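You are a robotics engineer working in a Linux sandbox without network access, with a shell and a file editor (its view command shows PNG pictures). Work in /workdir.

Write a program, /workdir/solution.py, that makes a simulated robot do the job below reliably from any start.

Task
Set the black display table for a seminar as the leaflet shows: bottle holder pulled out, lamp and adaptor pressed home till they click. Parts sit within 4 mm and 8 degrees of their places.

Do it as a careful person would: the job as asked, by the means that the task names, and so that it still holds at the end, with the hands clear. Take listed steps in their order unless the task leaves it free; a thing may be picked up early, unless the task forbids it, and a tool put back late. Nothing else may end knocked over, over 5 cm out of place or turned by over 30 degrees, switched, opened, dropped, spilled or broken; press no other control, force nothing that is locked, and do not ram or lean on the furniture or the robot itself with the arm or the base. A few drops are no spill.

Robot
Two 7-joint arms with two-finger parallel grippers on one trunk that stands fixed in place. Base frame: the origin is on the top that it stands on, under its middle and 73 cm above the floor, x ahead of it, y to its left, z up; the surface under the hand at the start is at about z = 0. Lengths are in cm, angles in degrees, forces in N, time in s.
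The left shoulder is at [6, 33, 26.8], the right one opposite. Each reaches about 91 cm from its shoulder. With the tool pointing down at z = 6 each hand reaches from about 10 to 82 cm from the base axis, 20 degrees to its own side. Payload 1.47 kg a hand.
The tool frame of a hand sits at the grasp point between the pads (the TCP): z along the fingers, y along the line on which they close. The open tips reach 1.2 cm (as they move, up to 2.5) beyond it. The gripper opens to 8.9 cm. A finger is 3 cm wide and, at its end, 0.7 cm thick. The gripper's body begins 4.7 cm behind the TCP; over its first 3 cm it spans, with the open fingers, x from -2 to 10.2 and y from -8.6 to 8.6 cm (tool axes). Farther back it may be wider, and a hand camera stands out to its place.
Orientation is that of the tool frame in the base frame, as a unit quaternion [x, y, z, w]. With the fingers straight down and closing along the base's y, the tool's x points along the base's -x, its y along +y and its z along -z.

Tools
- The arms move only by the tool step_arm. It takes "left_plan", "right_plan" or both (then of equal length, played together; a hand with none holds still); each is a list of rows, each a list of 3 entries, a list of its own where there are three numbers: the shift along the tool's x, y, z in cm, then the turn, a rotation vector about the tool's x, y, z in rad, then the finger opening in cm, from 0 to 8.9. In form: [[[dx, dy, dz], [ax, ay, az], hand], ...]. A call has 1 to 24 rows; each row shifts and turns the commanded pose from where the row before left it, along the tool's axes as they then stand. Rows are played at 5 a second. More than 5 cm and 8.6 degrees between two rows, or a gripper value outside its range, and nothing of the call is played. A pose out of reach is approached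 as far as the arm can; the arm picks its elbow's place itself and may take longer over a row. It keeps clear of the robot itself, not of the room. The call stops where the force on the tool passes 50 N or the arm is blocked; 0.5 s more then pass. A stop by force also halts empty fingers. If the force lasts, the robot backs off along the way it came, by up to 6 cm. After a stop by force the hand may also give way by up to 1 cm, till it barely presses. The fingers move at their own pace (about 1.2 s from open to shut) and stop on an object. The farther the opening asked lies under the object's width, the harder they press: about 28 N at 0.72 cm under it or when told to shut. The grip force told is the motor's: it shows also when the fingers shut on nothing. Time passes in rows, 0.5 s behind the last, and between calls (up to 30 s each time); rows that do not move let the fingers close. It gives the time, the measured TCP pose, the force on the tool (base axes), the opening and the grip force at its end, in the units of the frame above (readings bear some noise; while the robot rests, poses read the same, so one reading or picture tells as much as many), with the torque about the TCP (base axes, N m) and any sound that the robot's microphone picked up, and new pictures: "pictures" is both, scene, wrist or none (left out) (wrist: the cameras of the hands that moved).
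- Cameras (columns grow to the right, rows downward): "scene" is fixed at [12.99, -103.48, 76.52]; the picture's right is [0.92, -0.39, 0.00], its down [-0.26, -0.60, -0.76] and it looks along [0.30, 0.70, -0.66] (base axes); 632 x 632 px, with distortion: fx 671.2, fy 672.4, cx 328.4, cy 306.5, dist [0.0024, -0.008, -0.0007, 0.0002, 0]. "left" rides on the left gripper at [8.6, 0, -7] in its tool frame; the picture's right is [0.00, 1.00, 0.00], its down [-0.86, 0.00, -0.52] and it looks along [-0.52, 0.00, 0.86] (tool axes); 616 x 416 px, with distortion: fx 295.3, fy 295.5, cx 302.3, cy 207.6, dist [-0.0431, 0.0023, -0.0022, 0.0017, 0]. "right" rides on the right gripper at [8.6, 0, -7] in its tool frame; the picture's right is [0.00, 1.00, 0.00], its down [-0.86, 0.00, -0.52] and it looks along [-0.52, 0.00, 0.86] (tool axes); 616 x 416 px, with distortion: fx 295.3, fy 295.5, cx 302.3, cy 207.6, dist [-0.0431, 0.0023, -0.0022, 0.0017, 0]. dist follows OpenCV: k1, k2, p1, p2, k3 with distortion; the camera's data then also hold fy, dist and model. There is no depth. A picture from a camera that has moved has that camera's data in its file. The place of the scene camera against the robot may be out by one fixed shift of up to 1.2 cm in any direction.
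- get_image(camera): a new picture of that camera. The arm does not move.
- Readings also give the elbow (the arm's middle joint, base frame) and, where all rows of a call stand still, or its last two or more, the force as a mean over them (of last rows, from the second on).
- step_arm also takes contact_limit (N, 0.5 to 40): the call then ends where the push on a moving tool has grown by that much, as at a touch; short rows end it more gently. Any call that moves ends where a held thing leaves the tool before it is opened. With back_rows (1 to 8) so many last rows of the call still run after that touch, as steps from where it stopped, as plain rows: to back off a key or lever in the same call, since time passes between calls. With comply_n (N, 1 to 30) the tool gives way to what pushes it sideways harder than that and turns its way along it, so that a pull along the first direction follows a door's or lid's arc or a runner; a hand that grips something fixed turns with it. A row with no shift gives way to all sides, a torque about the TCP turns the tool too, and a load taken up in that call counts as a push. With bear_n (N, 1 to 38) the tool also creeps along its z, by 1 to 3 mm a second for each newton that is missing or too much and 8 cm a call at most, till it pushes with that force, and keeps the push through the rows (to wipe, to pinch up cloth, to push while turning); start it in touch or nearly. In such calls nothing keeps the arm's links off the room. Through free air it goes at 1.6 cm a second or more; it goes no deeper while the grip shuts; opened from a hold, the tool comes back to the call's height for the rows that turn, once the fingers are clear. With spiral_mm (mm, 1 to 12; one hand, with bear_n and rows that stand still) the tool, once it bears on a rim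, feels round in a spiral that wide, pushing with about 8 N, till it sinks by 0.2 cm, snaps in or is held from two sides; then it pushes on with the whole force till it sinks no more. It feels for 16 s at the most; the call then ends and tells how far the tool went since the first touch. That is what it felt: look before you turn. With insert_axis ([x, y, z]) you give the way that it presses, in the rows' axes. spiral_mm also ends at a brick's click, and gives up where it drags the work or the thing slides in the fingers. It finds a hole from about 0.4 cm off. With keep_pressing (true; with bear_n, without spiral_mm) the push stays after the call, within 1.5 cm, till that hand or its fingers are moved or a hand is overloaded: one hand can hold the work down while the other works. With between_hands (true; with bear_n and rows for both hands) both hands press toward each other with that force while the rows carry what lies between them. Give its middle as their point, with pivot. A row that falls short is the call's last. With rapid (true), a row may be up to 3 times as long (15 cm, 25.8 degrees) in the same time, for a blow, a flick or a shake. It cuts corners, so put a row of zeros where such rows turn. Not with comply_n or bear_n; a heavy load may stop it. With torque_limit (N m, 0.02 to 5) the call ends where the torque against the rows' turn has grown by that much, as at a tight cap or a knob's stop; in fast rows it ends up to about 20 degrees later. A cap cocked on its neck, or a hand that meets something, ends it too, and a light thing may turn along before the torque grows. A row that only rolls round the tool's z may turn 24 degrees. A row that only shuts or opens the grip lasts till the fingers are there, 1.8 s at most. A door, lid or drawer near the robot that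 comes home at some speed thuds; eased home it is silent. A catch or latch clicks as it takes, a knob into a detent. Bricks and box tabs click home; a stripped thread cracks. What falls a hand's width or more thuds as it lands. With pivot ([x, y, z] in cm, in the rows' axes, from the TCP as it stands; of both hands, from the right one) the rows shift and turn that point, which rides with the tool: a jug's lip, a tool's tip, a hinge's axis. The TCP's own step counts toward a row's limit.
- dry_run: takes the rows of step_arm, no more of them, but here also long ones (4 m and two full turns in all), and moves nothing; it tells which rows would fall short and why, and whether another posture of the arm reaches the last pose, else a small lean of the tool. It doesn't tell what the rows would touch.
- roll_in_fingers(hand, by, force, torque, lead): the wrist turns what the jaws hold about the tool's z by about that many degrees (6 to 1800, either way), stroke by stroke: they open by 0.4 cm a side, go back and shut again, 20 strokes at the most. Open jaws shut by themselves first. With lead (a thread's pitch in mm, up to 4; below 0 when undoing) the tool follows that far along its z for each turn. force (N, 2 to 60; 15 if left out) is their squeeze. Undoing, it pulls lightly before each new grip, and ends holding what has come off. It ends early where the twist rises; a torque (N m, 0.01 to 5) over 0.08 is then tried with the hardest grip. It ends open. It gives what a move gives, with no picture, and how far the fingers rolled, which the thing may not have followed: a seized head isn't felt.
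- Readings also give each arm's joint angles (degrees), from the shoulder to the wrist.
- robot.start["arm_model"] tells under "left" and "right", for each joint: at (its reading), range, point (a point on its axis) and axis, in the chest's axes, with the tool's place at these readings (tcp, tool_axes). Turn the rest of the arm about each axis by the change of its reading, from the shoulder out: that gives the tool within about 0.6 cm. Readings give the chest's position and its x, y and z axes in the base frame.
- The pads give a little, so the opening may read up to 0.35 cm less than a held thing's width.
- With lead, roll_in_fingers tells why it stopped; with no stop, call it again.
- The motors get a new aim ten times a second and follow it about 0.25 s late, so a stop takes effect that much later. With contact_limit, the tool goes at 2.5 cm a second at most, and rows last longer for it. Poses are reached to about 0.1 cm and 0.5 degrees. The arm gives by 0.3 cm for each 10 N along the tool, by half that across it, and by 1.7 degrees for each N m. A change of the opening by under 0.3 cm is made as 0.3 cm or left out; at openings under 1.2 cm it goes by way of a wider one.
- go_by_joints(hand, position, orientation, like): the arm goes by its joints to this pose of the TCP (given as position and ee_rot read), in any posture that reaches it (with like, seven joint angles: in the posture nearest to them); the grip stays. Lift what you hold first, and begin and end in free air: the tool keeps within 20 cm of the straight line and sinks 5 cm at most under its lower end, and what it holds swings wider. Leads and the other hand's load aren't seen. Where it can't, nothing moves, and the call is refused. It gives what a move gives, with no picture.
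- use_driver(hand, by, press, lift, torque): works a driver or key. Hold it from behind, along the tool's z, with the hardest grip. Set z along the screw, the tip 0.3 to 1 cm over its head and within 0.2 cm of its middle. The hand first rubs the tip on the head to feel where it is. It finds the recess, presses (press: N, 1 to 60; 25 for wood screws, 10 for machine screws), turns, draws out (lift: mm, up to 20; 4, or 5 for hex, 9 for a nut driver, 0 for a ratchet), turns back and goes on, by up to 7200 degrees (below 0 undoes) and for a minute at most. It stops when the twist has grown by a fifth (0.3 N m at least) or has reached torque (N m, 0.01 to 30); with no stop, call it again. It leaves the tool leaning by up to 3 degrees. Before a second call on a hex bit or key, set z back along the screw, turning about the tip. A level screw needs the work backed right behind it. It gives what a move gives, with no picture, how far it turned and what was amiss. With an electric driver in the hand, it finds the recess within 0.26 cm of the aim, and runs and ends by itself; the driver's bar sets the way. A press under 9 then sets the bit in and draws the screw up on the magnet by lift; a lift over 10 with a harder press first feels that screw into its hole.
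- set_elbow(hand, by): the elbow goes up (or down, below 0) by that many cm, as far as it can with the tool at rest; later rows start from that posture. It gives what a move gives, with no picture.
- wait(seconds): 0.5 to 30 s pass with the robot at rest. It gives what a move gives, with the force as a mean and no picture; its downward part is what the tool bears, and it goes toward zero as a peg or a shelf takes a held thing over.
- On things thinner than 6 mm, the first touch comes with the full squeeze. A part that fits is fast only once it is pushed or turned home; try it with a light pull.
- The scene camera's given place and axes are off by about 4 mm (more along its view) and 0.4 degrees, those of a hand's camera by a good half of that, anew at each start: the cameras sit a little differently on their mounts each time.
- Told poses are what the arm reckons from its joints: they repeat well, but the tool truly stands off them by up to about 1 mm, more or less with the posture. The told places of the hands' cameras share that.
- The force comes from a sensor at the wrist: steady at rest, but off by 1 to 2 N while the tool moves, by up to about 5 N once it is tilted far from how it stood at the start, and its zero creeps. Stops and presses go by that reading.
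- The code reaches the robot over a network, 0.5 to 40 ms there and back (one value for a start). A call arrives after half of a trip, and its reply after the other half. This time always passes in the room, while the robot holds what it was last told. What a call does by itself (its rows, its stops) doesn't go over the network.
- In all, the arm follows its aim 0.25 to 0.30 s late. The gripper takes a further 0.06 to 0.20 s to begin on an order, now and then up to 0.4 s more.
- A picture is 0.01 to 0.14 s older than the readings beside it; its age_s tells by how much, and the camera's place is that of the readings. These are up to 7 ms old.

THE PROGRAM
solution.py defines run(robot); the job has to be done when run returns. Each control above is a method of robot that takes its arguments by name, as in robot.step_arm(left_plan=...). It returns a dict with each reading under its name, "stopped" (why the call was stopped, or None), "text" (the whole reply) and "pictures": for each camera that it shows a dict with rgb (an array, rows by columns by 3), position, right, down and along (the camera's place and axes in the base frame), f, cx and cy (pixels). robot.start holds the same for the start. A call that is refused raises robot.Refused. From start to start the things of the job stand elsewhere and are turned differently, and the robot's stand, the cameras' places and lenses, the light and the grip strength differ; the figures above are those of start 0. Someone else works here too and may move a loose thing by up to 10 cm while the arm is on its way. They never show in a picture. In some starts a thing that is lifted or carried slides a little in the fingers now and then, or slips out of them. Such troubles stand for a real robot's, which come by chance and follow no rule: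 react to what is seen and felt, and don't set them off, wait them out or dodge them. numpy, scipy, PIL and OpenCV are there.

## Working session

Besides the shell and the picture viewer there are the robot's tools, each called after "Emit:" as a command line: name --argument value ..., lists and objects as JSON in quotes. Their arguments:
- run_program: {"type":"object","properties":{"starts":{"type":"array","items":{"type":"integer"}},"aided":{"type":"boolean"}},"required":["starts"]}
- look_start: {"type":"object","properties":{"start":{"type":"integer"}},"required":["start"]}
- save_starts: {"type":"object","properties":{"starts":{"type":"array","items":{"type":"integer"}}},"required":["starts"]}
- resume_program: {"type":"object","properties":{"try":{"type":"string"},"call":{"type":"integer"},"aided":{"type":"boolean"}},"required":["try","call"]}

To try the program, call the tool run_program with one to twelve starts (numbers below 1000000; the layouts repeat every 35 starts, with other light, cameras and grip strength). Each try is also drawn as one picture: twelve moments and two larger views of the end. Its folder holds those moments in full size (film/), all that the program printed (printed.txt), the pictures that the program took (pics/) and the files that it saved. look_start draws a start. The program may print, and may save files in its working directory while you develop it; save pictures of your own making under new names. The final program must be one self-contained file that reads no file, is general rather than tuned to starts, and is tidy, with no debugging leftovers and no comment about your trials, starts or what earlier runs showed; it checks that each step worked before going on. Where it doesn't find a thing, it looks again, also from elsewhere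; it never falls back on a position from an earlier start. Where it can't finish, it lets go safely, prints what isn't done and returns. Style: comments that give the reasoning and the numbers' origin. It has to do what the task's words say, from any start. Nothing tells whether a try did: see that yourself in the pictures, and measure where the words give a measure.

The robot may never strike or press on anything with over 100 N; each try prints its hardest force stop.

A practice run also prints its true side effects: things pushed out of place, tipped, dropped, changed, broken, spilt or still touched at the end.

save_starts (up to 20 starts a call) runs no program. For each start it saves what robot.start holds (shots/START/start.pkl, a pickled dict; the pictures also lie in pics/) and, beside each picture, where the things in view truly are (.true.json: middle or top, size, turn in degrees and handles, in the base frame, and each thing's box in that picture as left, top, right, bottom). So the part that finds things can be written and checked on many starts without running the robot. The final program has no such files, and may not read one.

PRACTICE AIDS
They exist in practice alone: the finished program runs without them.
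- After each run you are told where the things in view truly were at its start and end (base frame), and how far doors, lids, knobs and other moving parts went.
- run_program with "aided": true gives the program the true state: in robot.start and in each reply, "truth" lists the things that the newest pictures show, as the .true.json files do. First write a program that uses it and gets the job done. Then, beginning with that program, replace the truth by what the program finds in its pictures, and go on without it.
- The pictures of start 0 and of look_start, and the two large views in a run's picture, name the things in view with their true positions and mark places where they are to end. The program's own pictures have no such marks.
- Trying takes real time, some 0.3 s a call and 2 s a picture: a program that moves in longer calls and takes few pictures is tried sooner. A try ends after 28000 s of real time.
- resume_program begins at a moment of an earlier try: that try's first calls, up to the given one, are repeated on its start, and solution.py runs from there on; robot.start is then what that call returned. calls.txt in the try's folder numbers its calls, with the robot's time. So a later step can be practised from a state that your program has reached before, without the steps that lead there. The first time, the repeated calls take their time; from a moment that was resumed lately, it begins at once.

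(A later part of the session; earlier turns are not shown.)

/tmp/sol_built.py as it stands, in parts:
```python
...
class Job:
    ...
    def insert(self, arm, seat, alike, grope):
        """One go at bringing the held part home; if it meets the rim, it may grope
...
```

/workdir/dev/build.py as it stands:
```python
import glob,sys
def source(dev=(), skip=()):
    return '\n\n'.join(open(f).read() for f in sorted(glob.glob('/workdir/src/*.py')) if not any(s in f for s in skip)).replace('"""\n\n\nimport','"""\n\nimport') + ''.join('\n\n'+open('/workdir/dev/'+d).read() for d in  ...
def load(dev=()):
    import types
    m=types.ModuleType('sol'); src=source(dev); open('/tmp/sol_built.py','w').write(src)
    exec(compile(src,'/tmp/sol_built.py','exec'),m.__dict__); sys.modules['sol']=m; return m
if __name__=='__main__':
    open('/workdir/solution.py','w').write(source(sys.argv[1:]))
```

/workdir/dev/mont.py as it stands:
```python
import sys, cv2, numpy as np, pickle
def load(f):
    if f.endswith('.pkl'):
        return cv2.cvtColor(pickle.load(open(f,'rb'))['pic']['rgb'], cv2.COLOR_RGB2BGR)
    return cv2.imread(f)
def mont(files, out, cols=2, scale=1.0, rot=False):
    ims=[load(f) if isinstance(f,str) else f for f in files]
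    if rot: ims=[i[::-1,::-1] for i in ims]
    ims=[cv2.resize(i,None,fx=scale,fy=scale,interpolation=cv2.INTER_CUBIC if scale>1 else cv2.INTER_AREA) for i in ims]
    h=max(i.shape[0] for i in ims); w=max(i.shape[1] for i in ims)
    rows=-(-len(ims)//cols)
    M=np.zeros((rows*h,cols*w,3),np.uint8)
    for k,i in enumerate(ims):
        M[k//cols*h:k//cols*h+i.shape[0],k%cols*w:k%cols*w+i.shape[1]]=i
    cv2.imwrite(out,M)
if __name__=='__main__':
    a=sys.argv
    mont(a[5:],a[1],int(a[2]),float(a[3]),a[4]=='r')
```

Emit:
run_program --starts '[300,301,302,303,304,305,306,307,308,309,310,311]'

```text
start 300: the program ran to its end; ended at 894 s after 581 calls; force stops 0; side effects: none; picture: runs/025_start300/film.png
truly, at the start (base frame, cm): small bottle middle [21.2, 15.7, 8.3], turned 19.0 degrees; display tablet middle [38.4, -49.6, 8.1], turned 10.0 degrees; phone middle [39.3, -54.3, 8.2], turned 10.0 degrees; board marker middle [38.1, 18.8, 7.1], turned -65.0 degrees; board marker middle [40.6, 13.4, 7.1], turned -65.0 degrees; pen block middle [18.4, 5.4, 2.2], turned -103.0 degrees; lamp post middle [49.1, 17.1, 9.7], turned -65.0 degrees; lamp head middle [7.2, -23.5, 1.0], turned -4.0 degrees; leaflet middle [50.7, -14.8, 20.0], turned -89.0 degrees; display table bottle holder middle [30.5, 1.4, 5.0], slid to 0.0 (shut 0.0, open 8.6); device block middle [38.9, -52.0, 1.5], turned -80.0 degrees; marker board middle [43.7, 17.9, 1.8], turned -65.0 degrees
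truly, at the end (base frame, cm): small bottle middle [20.5, 1.4, 9.5], turned 2.0 degrees; display tablet middle [23.9, -18.5, 11.2], turned 90.0 degrees; phone middle [24.1, -35.5, 11.5], turned 90.0 degrees; board marker middle [34.7, -8.4, 11.4], turned -157.0 degrees; board marker middle [34.6, -11.7, 11.4], turned 21.0 degrees; pen block middle [34.7, -10.0, 6.9], turned -90.0 degrees; lamp post middle [34.6, -39.3, 12.7], turned 0.0 degrees; lamp head middle [34.6, -33.7, 21.1], turned -90.0 degrees; mains adaptor middle [35.1, -27.0, 8.3], turned -90.0 degrees
truly, parts that move: display table bottle holder slides from 0 (shut) to 86 (open) mm: 0 at the start, 0 to 86 on the way, 86 at the end
Trouble: no free way for the left arm
Trouble: no free way for the right arm
Trouble: no free way for the left arm
Trouble: the lamp head slipped out of the fingers

start 301: the program ran to its end; ended at 833 s after 548 calls; force stops 0; side effects: none; picture: runs/025_start301/film.png
truly, at the start (base frame, cm): small bottle middle [13.6, 11.8, 8.3], turned 77.0 degrees; display tablet middle [37.6, -47.2, 8.1], turned -5.0 degrees; phone middle [37.2, -51.9, 8.2], turned -5.0 degrees; board marker middle [40.1, 19.8, 7.1], turned -83.0 degrees; board marker middle [40.9, 13.9, 7.1], turned -83.0 degrees; pen block middle [24.5, 12.8, 2.2], turned 104.0 degrees; lamp post middle [50.0, 14.9, 9.7], turned -83.0 degrees; lamp head middle [16.5, -34.8, 1.0], turned 96.0 degrees; mains adaptor middle [21.1, -12.1, 3.0], turned 145.0 degrees; leaflet middle [51.9, -13.2, 20.0], turned -90.0 degrees; display table bottle holder middle [30.5, 1.4, 5.0], slid to 0.0 (shut 0.0, open 8.6); device block middle [37.4, -49.6, 1.5], turned -95.0 degrees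; marker board middle [45.2, 17.3, 1.8], turned -83.0 degrees; adaptor rest middle [18.9, -22.6, 1.3], turned -90.0 degrees; model table middle [22.2, 33.5, 2.7], turned -90.0 degrees
truly, at the end (base frame, cm): small bottle middle [20.5, 1.2, 9.5], turned 52.0 degrees; display tablet middle [23.9, -18.6, 11.2], turned 90.0 degrees; phone middle [24.1, -35.5, 11.5], turned 90.0 degrees; board marker middle [34.6, -8.6, 11.4], turned 6.0 degrees; board marker middle [34.6, -11.8, 11.4], turned 13.0 degrees; pen block middle [34.7, -10.1, 6.9], turned 90.0 degrees; lamp post middle [34.6, -39.3, 12.7], turned 0.0 degrees; lamp head middle [34.6, -33.7, 21.0], turned -89.0 degrees; mains adaptor middle [35.1, -27.2, 8.3], turned 90.0 degrees
truly, parts that move: display table bottle holder slides from 0 (shut) to 86 (open) mm: 0 at the start, 0 to 86 on the way, 86 at the end

start 302: the program ran to its end; ended at 753 s after 507 calls; force stops 0; side effects: none; picture: runs/025_start302/film.png
truly, at the start (base frame, cm): small bottle middle [18.1, 14.3, 8.3], turned 126.0 degrees; display tablet middle [29.4, -33.9, 8.1], turned -17.0 degrees; phone middle [28.0, -38.4, 8.2], turned -17.0 degrees; board marker middle [47.4, 39.9, 7.1], turned -121.0 degrees; board marker middle [44.3, 34.8, 7.1], turned -121.0 degrees; pen block middle [16.1, 3.1, 2.2], turned -10.0 degrees; lamp post middle [52.1, 29.8, 9.7], turned -121.0 degrees; lamp head middle [13.1, -19.9, 1.0], turned 180.0 degrees; mains adaptor middle [14.9, -9.5, 3.0], turned 111.0 degrees; display table bottle holder middle [35.5, 16.4, 5.0], slid to 0.0 (shut 0.0, open 8.6); leaflet middle [56.7, 2.6, 20.0], turned -90.0 degrees; marker board middle [49.8, 34.7, 1.8],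 turned -121.0 degrees; model table middle [27.2, 48.4, 2.7], turned -90.0 degrees; adaptor rest middle [23.9, -7.6, 1.3], turned -90.0 degrees; model table rest middle [27.4, 53.1, 1.4], turned -90.0 degrees; model star base middle [44.2, 56.9, 2.2], turned -90.0 degrees
truly, at the end (base frame, cm): small bottle middle [25.3, 16.4, 9.5], turned -147.0 degrees; display tablet middle [28.9, -3.4, 11.2], turned 90.0 degrees; phone middle [29.1, -20.4, 11.5], turned 90.0 degrees; board marker middle [39.5, 6.6, 11.4], turned -85.0 degrees; board marker middle [39.6, 3.3, 11.4], turned -33.0 degrees; pen block middle [39.6, 4.9, 6.9], turned 90.0 degrees; lamp post middle [39.6, -24.3, 12.7], turned -180.0 degrees; lamp head middle [39.6, -18.7, 20.9], turned -90.0 degrees; mains adaptor middle [40.1, -12.1, 8.3], turned 90.0 degrees
truly, parts that move: display table bottle holder slides from 0 (shut) to 86 (open) mm: 0 at the start, 0 to 86 on the way, 86 at the end

start 303: the program ran to its end; ended at 758 s after 505 calls; force stops 0; side effects: none; picture: runs/025_start303/film.png
truly, at the start (base frame, cm): small bottle middle [55.0, 14.3, 8.3], turned 137.0 degrees; display tablet middle [25.0, -55.4, 8.1], turned 0.0 degrees; phone middle [25.0, -60.2, 8.2], turned 0.0 degrees; board marker middle [34.7, 13.3, 7.1], turned -78.0 degrees; board marker middle [35.9, 7.4, 7.1], turned -78.0 degrees; pen block middle [9.9, -5.4, 2.2], turned -28.0 degrees; lamp post middle [44.9, 9.1, 9.7], turned -78.0 degrees; lamp head middle [17.8, -39.0, 1.0], turned 55.0 degrees; mains adaptor middle [25.2, -20.5, 3.0], turned 158.0 degrees; leaflet middle [56.7, -22.9, 20.0], turned -90.0 degrees; display table bottle holder middle [35.5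, -3.6, 5.0], slid to 0.0 (shut 0.0, open 8.6); marker board middle [39.9, 11.1, 1.8], turned -78.0 degrees; adaptor rest middle [23.9, -27.6, 1.3], turned -90.0 degrees; model table middle [27.2, 28.5, 2.7], turned -90.0 degrees
truly, at the end (base frame, cm): small bottle middle [25.5, -3.4, 9.5], turned 144.0 degrees; display tablet middle [28.9, -23.5, 11.2], turned 90.0 degrees; phone middle [29.1, -40.5, 11.5], turned 90.0 degrees; board marker middle [39.6, -13.4, 11.4], turned -170.0 degrees; board marker middle [39.6, -16.8, 11.4], turned 10.0 degrees; pen block middle [39.6, -15.1, 6.9], turned -90.0 degrees; lamp post middle [39.6, -44.3, 12.7], turned 90.0 degrees; lamp head middle [39.5, -38.7, 21.0], turned -88.0 degrees; mains adaptor middle [40.1, -32.1, 8.3], turned 90.0 degrees
truly, parts that move: display table bottle holder slides from 0 (shut) to 86 (open) mm: 0 at the start, 0 to 86 on the way, 86 at the end
Trouble: the adaptor slipped out of the fingers

start 304: the program ran to its end; ended at 753 s after 492 calls; force stops 0; side effects: none; picture: runs/025_start304/film.png
truly, at the start (base frame, cm): small bottle middle [26.1, 22.4, 8.3], turned 27.0 degrees; display tablet middle [27.9, -30.3, 8.1], turned -5.0 degrees; phone middle [27.5, -35.0, 8.2], turned -5.0 degrees; board marker middle [40.6, 40.1, 7.1], turned -70.0 degrees; board marker middle [42.7, 34.4, 7.1], turned -70.0 degrees; pen block middle [17.6, 13.1, 2.2], turned 50.0 degrees; lamp post middle [51.4, 37.4, 9.7], turned -70.0 degrees; lamp head middle [18.4, -18.8, 1.0], turned -166.0 degrees; mains adaptor middle [13.9, 2.1, 3.0], turned -88.0 degrees; leaflet middle [56.1, 0.6, 20.0], turned -83.0 degrees; marker board middle [46.1, 38.7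, 1.8], turned -70.0 degrees; display table bottle holder middle [35.5, 16.4, 5.0], slid to 0.0 (shut 0.0, open 8.6); model table middle [27.2, 48.4, 2.7], turned -90.0 degrees; model star base middle [44.2, 56.9, 2.2], turned -90.0 degrees; model table rest middle [27.4, 53.1, 1.4], turned -90.0 degrees; adaptor rest middle [23.9, -7.6, 1.3], turned -90.0 degrees
truly, at the end (base frame, cm): small bottle middle [25.6, 16.4, 9.5], turned -24.0 degrees; display tablet middle [28.9, -3.4, 11.2], turned 90.0 degrees; phone middle [29.1, -20.5, 11.5], turned 90.0 degrees; board marker middle [39.6, 6.6, 11.4], turned -36.0 degrees; board marker middle [39.6, 3.3, 11.4], turned 21.0 degrees; pen block middle [39.6, 4.9, 6.9], turned 90.0 degrees; lamp post middle [39.6, -24.3, 12.7], turned 0.0 degrees; lamp head middle [39.6, -18.7, 20.9], turned -90.0 degrees; mains adaptor middle [40.1, -12.2, 8.3], turned 90.0 degrees
truly, parts that move: display table bottle holder slides from 0 (shut) to 86 (open) mm: 0 at the start, 0 to 86 on the way, 86 at the end

start 305: the program ran to its end; ended at 749 s after 486 calls; force stops 0; side effects: none; picture: runs/025_start305/film.png
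truly, at the start (base frame, cm): small bottle middle [19.6, 3.3, 8.3], turned 169.0 degrees; display tablet middle [32.7, -35.1, 8.1], turned 0.0 degrees; phone middle [32.7, -39.8, 8.2], turned 0.0 degrees; board marker middle [41.4, 36.9, 7.1], turned -88.0 degrees; board marker middle [41.6, 30.9, 7.1], turned -88.0 degrees; pen block middle [20.5, 23.5, 2.2], turned 98.0 degrees; lamp post middle [50.8, 31.1, 9.7], turned -88.0 degrees; lamp head middle [26.5, -22.4, 1.0], turned -110.0 degrees; mains adaptor middle [14.5, -5.1, 3.0], turned 13.0 degrees; leaflet middle [56.8, 0.5, 20.0], turned -94.0 degrees; display table bottle holder middle [35.5, 16.4, 5.0], slid to 0.0 (shut 0.0, open 8.6); adaptor rest middle [23.9, -7.6, 1.3], turned -90.0 degrees; device block middle [32.7, -37.5, 1.5], turned -90.0 degrees; marker board middle [46.2, 33.9, 1.8], turned -88.0 degrees
truly, at the end (base frame, cm): small bottle middle [25.3, 16.4, 9.5], turned -98.0 degrees; display tablet middle [28.9, -3.3, 11.3], turned 90.0 degrees; phone middle [29.1, -20.3, 11.5], turned 90.0 degrees; board marker middle [39.6, 6.6, 11.4], turned -56.0 degrees; board marker middle [39.7, 3.2, 11.4], turned 1.0 degrees; pen block middle [39.6, 4.9, 6.9], turned -90.0 degrees; lamp post middle [39.6, -24.3, 12.7], turned 0.0 degrees; lamp head middle [39.8, -18.7, 20.9], turned -92.0 degrees; mains adaptor middle [40.1, -12.1, 8.3], turned 90.0 degrees
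truly, parts that move: display table bottle holder slides from 0 (shut) to 86 (open) mm: 0 at the start, 0 to 86 on the way, 86 at the end

start 306: the program ran to its end; ended at 742 s after 500 calls; force stops 0; side effects: none; picture: runs/025_start306/film.png
truly, at the start (base frame, cm): small bottle middle [21.0, 8.4, 8.3], turned 3.0 degrees; display tablet middle [30.8, -33.7, 8.1], turned 11.0 degrees; phone middle [31.7, -38.3, 8.2], turned 11.0 degrees; board marker middle [43.5, 39.7, 7.1], turned -77.0 degrees; board marker middle [44.8, 33.8, 7.1], turned -77.0 degrees; pen block middle [19.2, -4.1, 2.2], turned -40.0 degrees; lamp post middle [53.8, 35.7, 9.7], turned -77.0 degrees; lamp head middle [13.5, -16.2, 1.0], turned 46.0 degrees; mains adaptor middle [26.8, -7.9, 3.8], turned -85.0 degrees; display table bottle holder middle [35.5, 16.4, 5.0], slid to 0.0 (shut 0.0, open 8.6); leaflet middle [58.0, 0.1, 20.0], turned -90.0 degrees; marker board middle [48.8, 37.6, 1.8], turned -77.0 degrees; adaptor rest middle [26.8, -7.9, 1.3], turned -85.0 degrees; model table middle [27.1, 48.5, 2.7], turned -90.0 degrees; device block middle [31.3, -36.0, 1.5], turned -79.0 degrees; model table rest middle [27.4, 53.2, 1.4], turned -90.0 degrees
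truly, at the end (base frame, cm): small bottle middle [25.4, 16.6, 9.5], turned 69.0 degrees; display tablet middle [28.9, -3.4, 11.2], turned 90.0 degrees; phone middle [29.1, -20.3, 11.5], turned 90.0 degrees; board marker middle [39.6, 6.5, 11.4], turned -46.0 degrees; board marker middle [39.7, 3.3, 11.4], turned 15.0 degrees; pen block middle [39.6, 4.9, 6.9], turned -90.0 degrees; lamp post middle [39.6, -24.3, 12.7], turned 0.0 degrees; lamp head middle [39.7, -18.7, 20.8], turned -91.0 degrees; mains adaptor middle [40.1, -12.2, 8.3], turned -90.0 degrees
truly, parts that move: display table bottle holder slides from 0 (shut) to 86 (open) mm: 0 at the start, 0 to 86 on the way, 86 at the end
Trouble: the bottle did not stay where it was put

start 307: the program ran to its end; ended at 785 s after 510 calls; force stops 0; side effects: none; picture: runs/025_start307/film.png
truly, at the start (base frame, cm): small bottle middle [19.6, 17.6, 8.3], turned 168.0 degrees; display tablet middle [28.8, -38.6, 8.1], turned 15.0 degrees; phone middle [30.0, -43.1, 8.2], turned 15.0 degrees; board marker middle [36.7, 31.0, 7.1], turned -55.0 degrees; board marker middle [40.1, 26.1, 7.1], turned -55.0 degrees; pen block middle [21.6, -5.1, 2.2], turned 160.0 degrees; lamp post middle [47.7, 31.2, 9.7], turned -55.0 degrees; lamp head middle [18.6, -21.9, 1.0], turned -159.0 degrees; mains adaptor middle [9.6, -7.3, 3.0], turned 136.0 degrees; leaflet middle [52.2, -6.3, 20.0], turned -86.0 degrees; display table bottle holder middle [30.5, 11.4, 5.0], slid to 0.0 (shut 0.0, open 8.6); marker board middle [42.3, 31.1, 1.8], turned -55.0 degrees; adaptor rest middle [18.9, -12.6, 1.3], turned -90.0 degrees; model table middle [22.1, 43.5, 2.7], turned -90.0 degrees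; device block middle [29.5, -40.9, 1.5], turned -75.0 degrees
truly, at the end (base frame, cm): small bottle middle [20.4, 11.6, 9.5], turned -41.0 degrees; display tablet middle [23.9, -8.5, 11.2], turned 90.0 degrees; phone middle [24.1, -25.6, 11.5], turned 90.0 degrees; board marker middle [34.5, 1.6, 11.4], turned -174.0 degrees; board marker middle [34.6, -1.7, 11.4], turned 36.0 degrees; pen block middle [34.6, 0.0, 6.9], turned -90.0 degrees; lamp post middle [34.6, -29.3, 12.7], turned 0.0 degrees; lamp head middle [34.7, -23.7, 21.0], turned -91.0 degrees; mains adaptor middle [35.1, -17.1, 8.3], turned 90.0 degrees
truly, parts that move: display table bottle holder slides from 0 (shut) to 86 (open) mm: 0 at the start, 0 to 86 on the way, 86 at the end

start 308: the program ran to its end; ended at 595 s after 411 calls; force stops 0; side effects: none; picture: runs/025_start308/film.png
truly, at the start (base frame, cm): small bottle middle [22.5, 31.1, 8.3], turned 158.0 degrees; display tablet middle [41.9, -34.2, 8.1], turned 14.0 degrees; phone middle [43.0, -38.8, 8.2], turned 14.0 degrees; board marker middle [31.7, 35.8, 7.1], turned -94.0 degrees; board marker middle [31.3, 29.8, 7.1], turned -94.0 degrees; pen block middle [23.7, 5.9, 2.2], turned -19.0 degrees; lamp post middle [40.5, 29.0, 9.7], turned -94.0 degrees; leaflet middle [58.4, -3.2, 20.0], turned -90.0 degrees; display table bottle holder middle [35.5, 16.4, 5.0], slid to 0.0 (shut 0.0, open 8.6); adaptor rest middle [23.9, -7.6, 1.3], turned -90.0 degrees; marker board middle [36.2, 32.3, 1.8], turned -94.0 degrees; model table middle [27.2, 48.4, 2.7], turned -90.0 degrees; device block middle [42.5, -36.6, 1.5], turned -76.0 degrees; model table rest middle [27.4, 53.1, 1.4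], turned -90.0 degrees; model star base middle [44.2, 56.9, 2.2], turned -90.0 degrees
truly, at the end (base frame, cm): small bottle middle [25.3, 16.3, 9.5], turned 132.0 degrees; display tablet middle [28.9, -3.5, 11.2], turned 90.0 degrees; phone middle [29.1, -20.6, 11.5], turned 90.0 degrees; board marker middle [39.7, 3.3, 11.4], turned -6.0 degrees; board marker middle [39.7, 6.7, 11.4], turned 148.0 degrees; pen block middle [39.6, 4.9, 6.9], turned -90.0 degrees; lamp post middle [39.6, -24.3, 12.7], turned -90.0 degrees; lamp head middle [39.6, -18.7, 20.9], turned -90.0 degrees; mains adaptor middle [40.1, -12.2, 8.3], turned -90.0 degrees
truly, parts that move: display table bottle holder slides from 0 (shut) to 86 (open) mm: 0 at the start, 0 to 86 on the way, 86 at the end

start 309: the program ran to its end; ended at 706 s after 478 calls; force stops 0; side effects: none; picture: runs/025_start309/film.png
truly, at the start (base frame, cm): small bottle middle [8.3, 15.1, 8.3], turned -103.0 degrees; display tablet middle [37.2, -28.5, 8.1], turned 2.0 degrees; phone middle [37.4, -33.2, 8.2], turned 2.0 degrees; board marker middle [26.4, 38.4, 7.1], turned -87.0 degrees; board marker middle [26.7, 32.4, 7.1], turned -87.0 degrees; pen block middle [11.1, -6.0, 2.2], turned 116.0 degrees; lamp post middle [35.9, 32.7, 9.7], turned -87.0 degrees; lamp head middle [4.0, -15.8, 1.0], turned -168.0 degrees; leaflet middle [52.0, 1.0, 20.0], turned -86.0 degrees; marker board middle [31.3, 35.4, 1.8], turned -87.0 degrees; model table middle [22.2, 53.4, 2.7], turned -90.0 degrees; model star base middle [39.2, 61.9, 2.2], turned -90.0 degrees; model table rest middle [22.4, 58.1, 1.4], turned -90.0 degrees
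truly, at the end (base frame, cm): small bottle middle [20.5, 21.2, 9.5], turned -100.0 degrees; display tablet middle [23.9, 1.5, 11.2], turned 90.0 degrees; board marker middle [34.6, 11.7, 11.4], turned -26.0 degrees; board marker middle [34.6, 8.3, 11.4], turned 36.0 degrees; pen block middle [34.6, 9.9, 6.9], turned 90.0 degrees; lamp post middle [34.6, -19.3, 12.7], turned 0.0 degrees; lamp head middle [34.7, -13.7, 20.9], turned -91.0 degrees; mains adaptor middle [35.1, -7.0, 8.3], turned -90.0 degrees
truly, parts that move: display table bottle holder slides from 0 (shut) to 86 (open) mm: 0 at the start, 0 to 86 on the way, 86 at the end

start 310: the program ran to its end; ended at 917 s after 597 calls; force stops 0; side effects: none; picture: runs/025_start310/film.png
truly, at the start (base frame, cm): small bottle middle [15.1, -2.1, 8.3], turned 43.0 degrees; display tablet middle [40.2, -34.9, 8.1], turned -2.0 degrees; phone middle [40.0, -39.6, 8.2], turned -2.0 degrees; board marker middle [39.1, 34.8, 7.1], turned -53.0 degrees; board marker middle [42.7, 30.0, 7.1], turned -53.0 degrees; pen block middle [20.4, 28.9, 2.2], turned 87.0 degrees; lamp post middle [50.2, 35.3, 9.7], turned -53.0 degrees; lamp head middle [12.7, -16.1, 1.0], turned 62.0 degrees; mains adaptor middle [25.6, 13.3, 3.0], turned 74.0 degrees; display table bottle holder middle [35.5, 16.4, 5.0], slid to 0.0 (shut 0.0, open 8.6); leaflet middle [58.2, -1.4, 20.0], turned -90.0 degrees; marker board middle [44.8, 35.0, 1.8], turned -53.0 degrees; adaptor rest middle [23.9, -7.6, 1.3], turned -90.0 degrees; model table middle [27.1, 48.5, 2.7], turned -90.0 degrees; model table rest middle [27.4, 53.2, 1.4], turned -90.0 degrees; model star base middle [44.1, 56.9, 2.2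], turned -90.0 degrees
truly, at the end (base frame, cm): small bottle middle [25.4, 16.4, 9.5], turned -77.0 degrees; display tablet middle [28.9, -3.3, 11.3], turned 90.0 degrees; phone middle [29.1, -20.3, 11.5], turned 90.0 degrees; board marker middle [39.7, 6.6, 11.4], turned -22.0 degrees; board marker middle [39.6, 3.2, 11.4], turned 37.0 degrees; pen block middle [39.6, 4.9, 6.9], turned -90.0 degrees; lamp post middle [39.6, -24.3, 12.7], turned 0.0 degrees; lamp head middle [39.7, -18.7, 20.9], turned -91.0 degrees; mains adaptor middle [40.1, -12.1, 8.3], turned 90.0 degrees
truly, parts that move: display table bottle holder slides from 0 (shut) to 86 (open) mm: 0 at the start, 0 to 86 on the way, 86 at the end
Trouble: the adaptor is no longer where it was
Trouble: the adaptor did not stay where it was put

start 311: the program ran to its end; ended at 789 s after 503 calls; force stops 0; side effects: none; picture: runs/025_start311/film.png
truly, at the start (base frame, cm): small bottle middle [16.4, 21.2, 8.3], turned 17.0 degrees; display tablet middle [32.3, -35.2, 8.1], turned -5.0 degrees; phone middle [31.8, -40.0, 8.2], turned -5.0 degrees; board marker middle [39.8, 35.0, 7.1], turned -83.0 degrees; board marker middle [40.5, 29.0, 7.1], turned -83.0 degrees; pen block middle [25.3, 21.7, 2.2], turned -96.0 degrees; lamp post middle [49.6, 29.9, 9.7], turned -83.0 degrees; lamp head middle [21.7, -16.1, 1.0], turned 22.0 degrees; mains adaptor middle [25.6, 12.5, 3.0], turned -59.0 degrees; leaflet middle [57.1, 0.5, 20.0], turned -91.0 degrees; marker board middle [44.8, 32.3, 1.8], turned -83.0 degrees; model table middle [27.2, 48.4, 2.7], turned -90.0 degrees; display table bottle holder middle [35.5, 16.4, 5.0], slid to 0.0 (shut 0.0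, open 8.6); model star base middle [44.2, 56.9, 2.2], turned -90.0 degrees; model table rest middle [27.4, 53.1, 1.4], turned -90.0 degrees; model bottle middle [31.8, 61.4, 3.5], turned -90.0 degrees
truly, at the end (base frame, cm): small bottle middle [25.4, 16.2, 9.5], turned -170.0 degrees; display tablet middle [28.9, -3.5, 11.2], turned 90.0 degrees; phone middle [29.1, -20.3, 11.5], turned 90.0 degrees; board marker middle [39.6, 6.6, 11.4], turned 128.0 degrees; board marker middle [39.6, 3.3, 11.4], turned 8.0 degrees; pen block middle [39.6, 4.9, 6.9], turned 90.0 degrees; lamp post middle [39.6, -24.3, 12.7], turned 0.0 degrees; lamp head middle [39.7, -18.7, 20.8], turned -91.0 degrees; mains adaptor middle [40.1, -12.0, 8.3], turned 90.0 degrees
truly, parts that move: display table bottle holder slides from 0 (shut) to 86 (open) mm: 0 at the start, 0 to 86 on the way, 86 at the end
```

View /workdir/runs/025_start309/film.png

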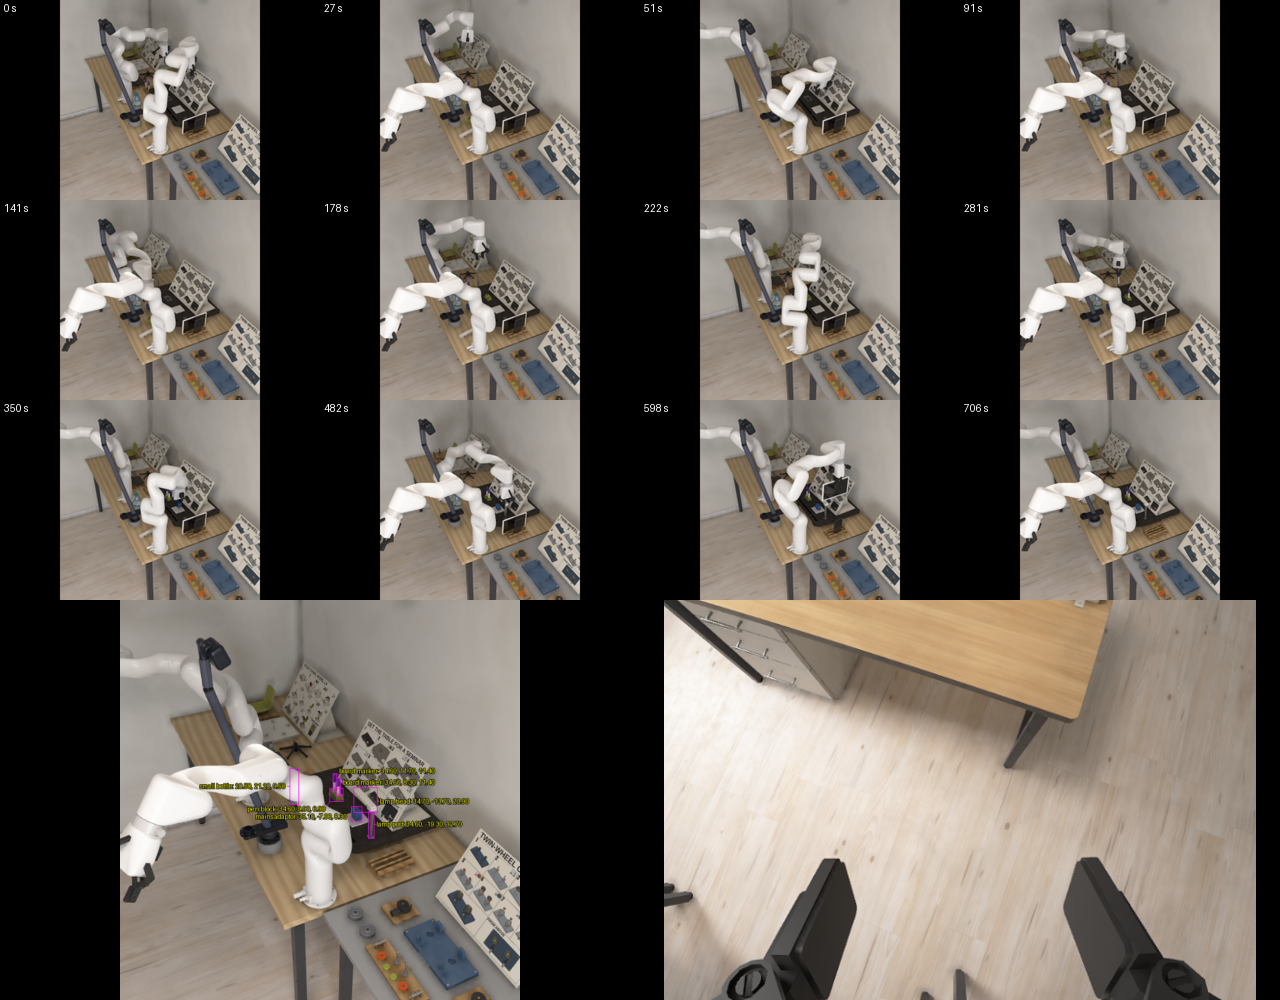

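```bash
cd /workdir && ls runs/025_start300 runs/025_start300/film; ls runs/025_start300/pics | head -5; head -c 1500 runs/025_start300/calls.txt; cat dev/nd.py
```

```text
runs/025_start300:
calls.txt
film
film.png
pics
printed.txt
solution.py

runs/025_start300/film:
00_0s.png
01_26s.png
02_63s.png
03_88s.png
04_162s.png
05_204s.png
06_285s.png
07_353s.png
08_492s.png
09_625s.png
10_812s.png
11_894s.png
000_left.json
000_left.png
000_right.json
000_right.png
000_scene.json
1 1.9 s step_arm
2 3.5 s step_arm
3 6.0 s go_by_joints
4 7.6 s go_by_joints
5 10.1 s go_by_joints
6 11.7 s go_by_joints
7 12.7 s wait
8 12.7 s get_image
9 14.6 s go_by_joints
10 16.2 s go_by_joints
11 18.4 s go_by_joints
12 19.9 s go_by_joints
13 22.1 s go_by_joints
14 25.7 s go_by_joints
15 30.5 s go_by_joints
16 32.2 s go_by_joints
17 34.5 s go_by_joints
18 36.0 s go_by_joints
19 38.3 s go_by_joints
20 39.3 s wait
21 39.3 s get_image
22 41.8 s go_by_joints
23 43.1 s go_by_joints
24 44.2 s wait
25 44.2 s get_image
26 47.8 s go_by_joints
27 48.8 s wait
28 48.8 s get_image
29 52.0 s go_by_joints
30 53.0 s wait
31 53.0 s get_image
32 54.5 s go_by_joints
33 55.5 s wait
34 55.5 s get_image
35 57.3 s go_by_joints
36 58.9 s go_by_joints
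37 61.2 s go_by_joints
38 62.8 s go_by_joints
39 65.2 s go_by_joints
40 67.6 s go_by_joints
41 69.2 s go_by_joints
42 71.6 s go_by_joints
43 73.3 s go_by_joints
44 74.3 s wait
45 74.3 s get_image
46 78.0 s go_by_joints
47 79.0 s wait
48 79.1 s get_image
49 81.0 s go_by_joints
50 83.5 s go_by_joints
51 84.5 s wait
52 84.5 s get_image
53 88.0 s go_by_joints
54 91.5 s go_by_joints
55 92.5 s wait
56 92.5 s get_image
57 121.9 s step_arm
58 124.1 s go_by_joints
59 125.1 s wait
60 125.2 s get_image
61 127.1 s step_arm
62 128.2 s wait
63 128.2 s get_image
64 128.9 s step_arm
65 130.9 s step_arm
66 132.2 s step_arm
67 133.3 s wait
68 133.3 s get_image
69 136.1 s step_arm
70 137.1 s go_by_joints
71 138.7 s go_by_joints
72 139.8 s wait
73 139.8 s get_image
74 import sys,time; sys.path.insert(0,'/workdir/dev')
import build,numpy as np,glob,json,pickle,cv2; from calls import *
from mont import mont
np.set_printoptions(precision=2,suppress=True,linewidth=170)
S=build.load(['rec.py'])
NAMES = {'pen block':'pen block','adaptor':'mains adaptor','lamp post':'lamp post','lamp head':'lamp head','bottle':'small bottle','tablet':'display tablet','phone':'phone',
  'first marker':'board marker','second marker':'board marker','adaptor rest':'adaptor rest'}
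class Fake:
    class Refused(Exception): pass
    def __init__(s,start): s.start=start
class Run:
    def __init__(s,d):
        s.d=d=d if d.startswith('/') else glob.glob('/workdir/runs/'+d)[0]; s.C=numbered(d); s.notes=pickle.load(open(d+'/notes.pkl','rb'))
        s.rig=S.Rig(Fake(s.C[0][2])); s.sc=S.Scene(s.rig); s.si=S.Sight(s.sc); s.pics=[n for n,c in enumerate(s.C) if c[0]=='get_image']
        if s.notes: s.cams(s.notes[0])
    def cams(s,note):
        for h,(e,g) in note['cams'].items(): s.rig.arms[h].camera.error=e; s.rig.arms[h].camera.gain=g
    def at(s,n):
        s.rig.reading.update(next(c[2] for c in s.C[n::-1] if 'clock' in c[2]))
    def shot(s,n):
        c=s.C[n]; s.at(n); arm=s.rig.arms[c[1]['camera']]
        t=S.Shot(pic(c),arm.camera,arm.pose,arm.opening,arm.surroundings()); t.n=n; t.truth=c[2].get('truth') or []; return t
    def restore(s,note):
        """scene as before the note; gives part, arm, shot"""
        s.cams(note)
        for n,p in note['poses'].items(): s.sc.parts[n].pose=p
        for a in s.sc.arms: a.held=None
        arm=s.rig.arms[note['hand']]; arm.held=note['held'] and s.sc.parts[note['held']]; arm.hold=note['hold']
        n=min(k for k in s.pics if k>=note['n']+(note['kind']=='check'))
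        return s.sc.parts[note['part']],arm,s.shot(n)
    def true(s,shot,part,near):
        ts=[t for t in shot.truth if t['name']==NAMES.get(part.name)]
        if not ts: return None
        t=min(ts,key=lambda t:S.length(np.array(t['centre'])-S.place_of(near))); P=near.copy(); P[:3,3]=t['centre']; return P
def overlay(shot,items,boxes=(),crop=None,scale=2,gamma=.7):
    im=cv2.resize((255*(shot.raw[...,::-1]/255.)**gamma).astype(np.uint8),None,fx=scale,fy=scale,interpolation=cv2.INTER_CUBIC)
    for shape,pose,col in items:
        l=shot.lines(shape,pose,boxes)
        if len(l):
            for p in shot.project(S.carry(pose,l.points)): cv2.circle(im,tuple(np.round((p+.5)*scale-.5).astype(int)),1,col,-1)
    if crop is not None:
        c,r=crop; x,y=np.round(shot.project(np.array(c,float))*scale).astype(int); r=int(r*scale)
        im=cv2.copyMakeBorder(im,r,r,r,r,0); x=int(np.clip(x,0,616*scale)); y=int(np.clip(y,0,416*scale)); im=im[y:y+2*r,x:x+2*r].copy()
    cv2.putText(im,str(shot.n),(3,15),0,.5,(0,0,255),1)
    return im
```

```bash
cd /workdir && cat dev/mont.py; for s in 300 306 309 310; do ls runs/025_start$s/pics | wc -l; ls runs/025_start$s/pics | grep png | tail -4; done; cat runs/025_start309/pics/$(ls runs/025_start309/pics | grep json | tail -1); cat > /tmp/m.py <<'EOF'
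import sys,glob,cv2; sys.path.insert(0,'/workdir/dev')
from mont import mont
fs=sorted(glob.glob('/workdir/runs/025_start309/pics/*.png'))[-4:]
mont([cv2.imread(f) for f in fs],'/workdir/v/a.png',2)
EOF
python3 /tmp/m.py
```

```text
import sys, cv2, numpy as np, pickle
def load(f):
    if f.endswith('.pkl'):
        return cv2.cvtColor(pickle.load(open(f,'rb'))['pic']['rgb'], cv2.COLOR_RGB2BGR)
    return cv2.imread(f)
def mont(files, out, cols=2, scale=1.0, rot=False):
    ims=[load(f) if isinstance(f,str) else f for f in files]
    if rot: ims=[i[::-1,::-1] for i in ims]
    ims=[cv2.resize(i,None,fx=scale,fy=scale,interpolation=cv2.INTER_CUBIC if scale>1 else cv2.INTER_AREA) for i in ims]
    h=max(i.shape[0] for i in ims); w=max(i.shape[1] for i in ims)
    rows=-(-len(ims)//cols)
    M=np.zeros((rows*h,cols*w,3),np.uint8)
    for k,i in enumerate(ims):
        M[k//cols*h:k//cols*h+i.shape[0],k%cols*w:k%cols*w+i.shape[1]]=i
    cv2.imwrite(out,M)
if __name__=='__main__':
    a=sys.argv
    mont(a[5:],a[1],int(a[2]),float(a[3]),a[4]=='r')
206
615_right.png
618_right.png
623_right.png
626_right.png
180
533_right.png
536_right.png
539_right.png
543_right.png
160
509_right.png
512_right.png
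515_right.png
518_right.png
202
634_right.png
637_right.png
640_right.png
643_right.png
{"position": [40.17, -3.05, 45.48], "right": [0.0033, -1.0, -0.002], "down": [-0.9606, -0.0038, 0.2779], "along": [-0.2779, 0.001, -0.9606], "f": 295.3, "cx": 302.3, "cy": 207.6, "fy": 295.5, "dist": [-0.0431, 0.0023, -0.0022, 0.0017, 0], "model": "radial", "age_s": 0.034}
```

View /workdir/v/a.png

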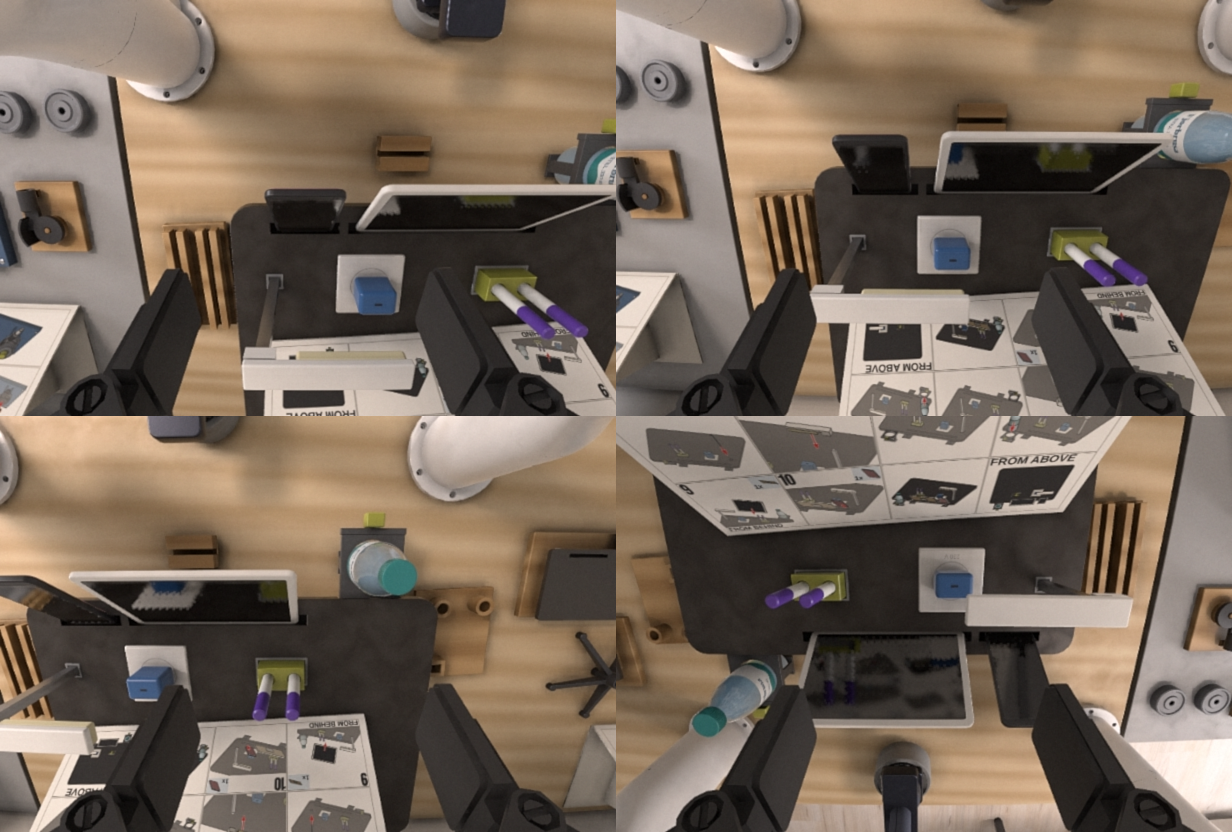

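```bash
cd /workdir && cp solution.py final_v1.py && python3 dev/build.py rec.py spy.py
```

```text
(no output)
```

Emit:
run_program --starts '[300,306,310]' --aided true

```text
start 300: the program ran to its end; ended at 1031 s after 695 calls; force stops 0; side effects: none; picture: runs/026_start300/film.png
truly, at the start (base frame, cm): small bottle middle [21.2, 15.7, 8.3], turned 19.0 degrees; display tablet middle [38.4, -49.6, 8.1], turned 10.0 degrees; phone middle [39.3, -54.3, 8.2], turned 10.0 degrees; board marker middle [38.1, 18.8, 7.1], turned -65.0 degrees; board marker middle [40.6, 13.4, 7.1], turned -65.0 degrees; pen block middle [18.4, 5.4, 2.2], turned -103.0 degrees; lamp post middle [49.1, 17.1, 9.7], turned -65.0 degrees; lamp head middle [7.2, -23.5, 1.0], turned -4.0 degrees; leaflet middle [50.7, -14.8, 20.0], turned -89.0 degrees; display table bottle holder middle [30.5, 1.4, 5.0], slid to 0.0 (shut 0.0, open 8.6); device block middle [38.9, -52.0, 1.5], turned -80.0 degrees; marker board middle [43.7, 17.9, 1.8], turned -65.0 degrees
truly, at the end (base frame, cm): small bottle middle [20.5, 1.4, 9.5], turned 1.0 degrees; display tablet middle [23.9, -18.5, 11.2], turned 90.0 degrees; phone middle [24.1, -35.6, 11.5], turned 90.0 degrees; board marker middle [34.6, -8.5, 11.4], turned 24.0 degrees; board marker middle [34.6, -11.8, 11.4], turned 24.0 degrees; pen block middle [34.6, -10.1, 6.9], turned -90.0 degrees; lamp post middle [34.6, -39.3, 12.7], turned 0.0 degrees; lamp head middle [34.5, -33.7, 21.0], turned -89.0 degrees; mains adaptor middle [35.1, -27.0, 8.3], turned -90.0 degrees
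truly, parts that move: display table bottle holder slides from 0 (shut) to 86 (open) mm: 0 at the start, 0 to 86 on the way, 86 at the end
Trouble: the adaptor slipped out of the fingers
Trouble: no free way for the left arm
Trouble: no free way for the right arm
Trouble: no free way for the left arm
Trouble: no free way for the right arm

start 306: the program ran to its end; ended at 1744 s after 889 calls; force stops 0; side effects: none; picture: runs/026_start306/film.png
truly, at the start (base frame, cm): small bottle middle [21.0, 8.4, 8.3], turned 3.0 degrees; display tablet middle [30.8, -33.7, 8.1], turned 11.0 degrees; phone middle [31.7, -38.3, 8.2], turned 11.0 degrees; board marker middle [43.5, 39.7, 7.1], turned -77.0 degrees; board marker middle [44.8, 33.8, 7.1], turned -77.0 degrees; pen block middle [19.2, -4.1, 2.2], turned -40.0 degrees; lamp post middle [53.8, 35.7, 9.7], turned -77.0 degrees; lamp head middle [13.5, -16.2, 1.0], turned 46.0 degrees; mains adaptor middle [26.8, -7.9, 3.8], turned -85.0 degrees; display table bottle holder middle [35.5, 16.4, 5.0], slid to 0.0 (shut 0.0, open 8.6); leaflet middle [58.0, 0.1, 20.0], turned -90.0 degrees; marker board middle [48.8, 37.6, 1.8], turned -77.0 degrees; adaptor rest middle [26.8, -7.9, 1.3], turned -85.0 degrees; model table middle [27.1, 48.5, 2.7], turned -90.0 degrees; device block middle [31.3, -36.0, 1.5], turned -79.0 degrees; model table rest middle [27.4, 53.2, 1.4], turned -90.0 degrees
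truly, at the end (base frame, cm): small bottle middle [21.0, 8.4, 8.3], turned 3.0 degrees; display tablet middle [30.8, -33.7, 8.1], turned 11.0 degrees; phone middle [31.7, -38.3, 8.2], turned 11.0 degrees; board marker middle [41.8, 44.1, 0.7], turned -39.0 degrees; board marker middle [44.9, 33.9, 7.1], turned -77.0 degrees; pen block middle [39.6, 4.9, 6.9], turned 90.0 degrees; lamp post middle [53.9, 35.7, 9.7], turned -77.0 degrees; lamp head middle [13.5, -16.2, 1.0], turned 46.0 degrees; mains adaptor middle [26.8, -7.9, 3.8], turned -85.0 degrees
truly, parts that move: display table bottle holder slides from 0 (shut) to 86 (open) mm: 0 at the start, 0 to 0 on the way, 0 at the end
Trouble: the first marker did not go home
Trouble: the first marker is not to be seen
Trouble: the first marker is no longer where it was
Trouble: the first marker is not to be seen
Trouble: the first marker is no longer where it was
Trouble: the first marker is not to be seen
Trouble: the first marker is no longer where it was
Not done: put the first marker in its place
Not done: put the second marker in its place
Not done: put the adaptor in its place
Not done: put the lamp post in its place
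Not done: put the lamp head in its place
Not done: pull the bottle holder out
Not done: put the bottle in its place
Not done: put the tablet in its place
Not done: put the phone in its place

start 310: the program ran to its end; ended at 1372 s after 872 calls; force stops 0; side effects: none; picture: runs/026_start310/film.png
truly, at the start (base frame, cm): small bottle middle [15.1, -2.1, 8.3], turned 43.0 degrees; display tablet middle [40.2, -34.9, 8.1], turned -2.0 degrees; phone middle [40.0, -39.6, 8.2], turned -2.0 degrees; board marker middle [39.1, 34.8, 7.1], turned -53.0 degrees; board marker middle [42.7, 30.0, 7.1], turned -53.0 degrees; pen block middle [20.4, 28.9, 2.2], turned 87.0 degrees; lamp post middle [50.2, 35.3, 9.7], turned -53.0 degrees; lamp head middle [12.7, -16.1, 1.0], turned 62.0 degrees; mains adaptor middle [25.6, 13.3, 3.0], turned 74.0 degrees; display table bottle holder middle [35.5, 16.4, 5.0], slid to 0.0 (shut 0.0, open 8.6); leaflet middle [58.2, -1.4, 20.0], turned -90.0 degrees; marker board middle [44.8, 35.0, 1.8], turned -53.0 degrees; adaptor rest middle [23.9, -7.6, 1.3], turned -90.0 degrees; model table middle [27.1, 48.5, 2.7], turned -90.0 degrees; model table rest middle [27.4, 53.2, 1.4], turned -90.0 degrees; model star base middle [44.1, 56.9, 2.2], turned -90.0 degrees
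truly, at the end (base frame, cm): small bottle middle [25.4, 16.4, 9.5], turned 126.0 degrees; display tablet middle [28.9, -3.1, 11.2], turned 90.0 degrees; phone middle [29.1, -20.4, 11.5], turned 90.0 degrees; board marker middle [39.6, 3.2, 11.4], turned 24.0 degrees; board marker middle [39.6, 6.5, 11.4], turned -170.0 degrees; pen block middle [39.6, 4.9, 6.9], turned 90.0 degrees; lamp post middle [39.6, -24.3, 12.7], turned 0.0 degrees; lamp head middle [39.7, -18.7, 21.0], turned -91.0 degrees; mains adaptor middle [40.1, -12.1, 8.3], turned -90.0 degrees
truly, parts that move: display table bottle holder slides from 0 (shut) to 86 (open) mm: 0 at the start, 0 to 86 on the way, 86 at the end
Trouble: the pen block is no longer where it was
Trouble: the adaptor slipped out of the fingers
Trouble: the adaptor did not go home
Trouble: the adaptor did not stay where it was put
Trouble: the tablet slipped out of the fingers
```

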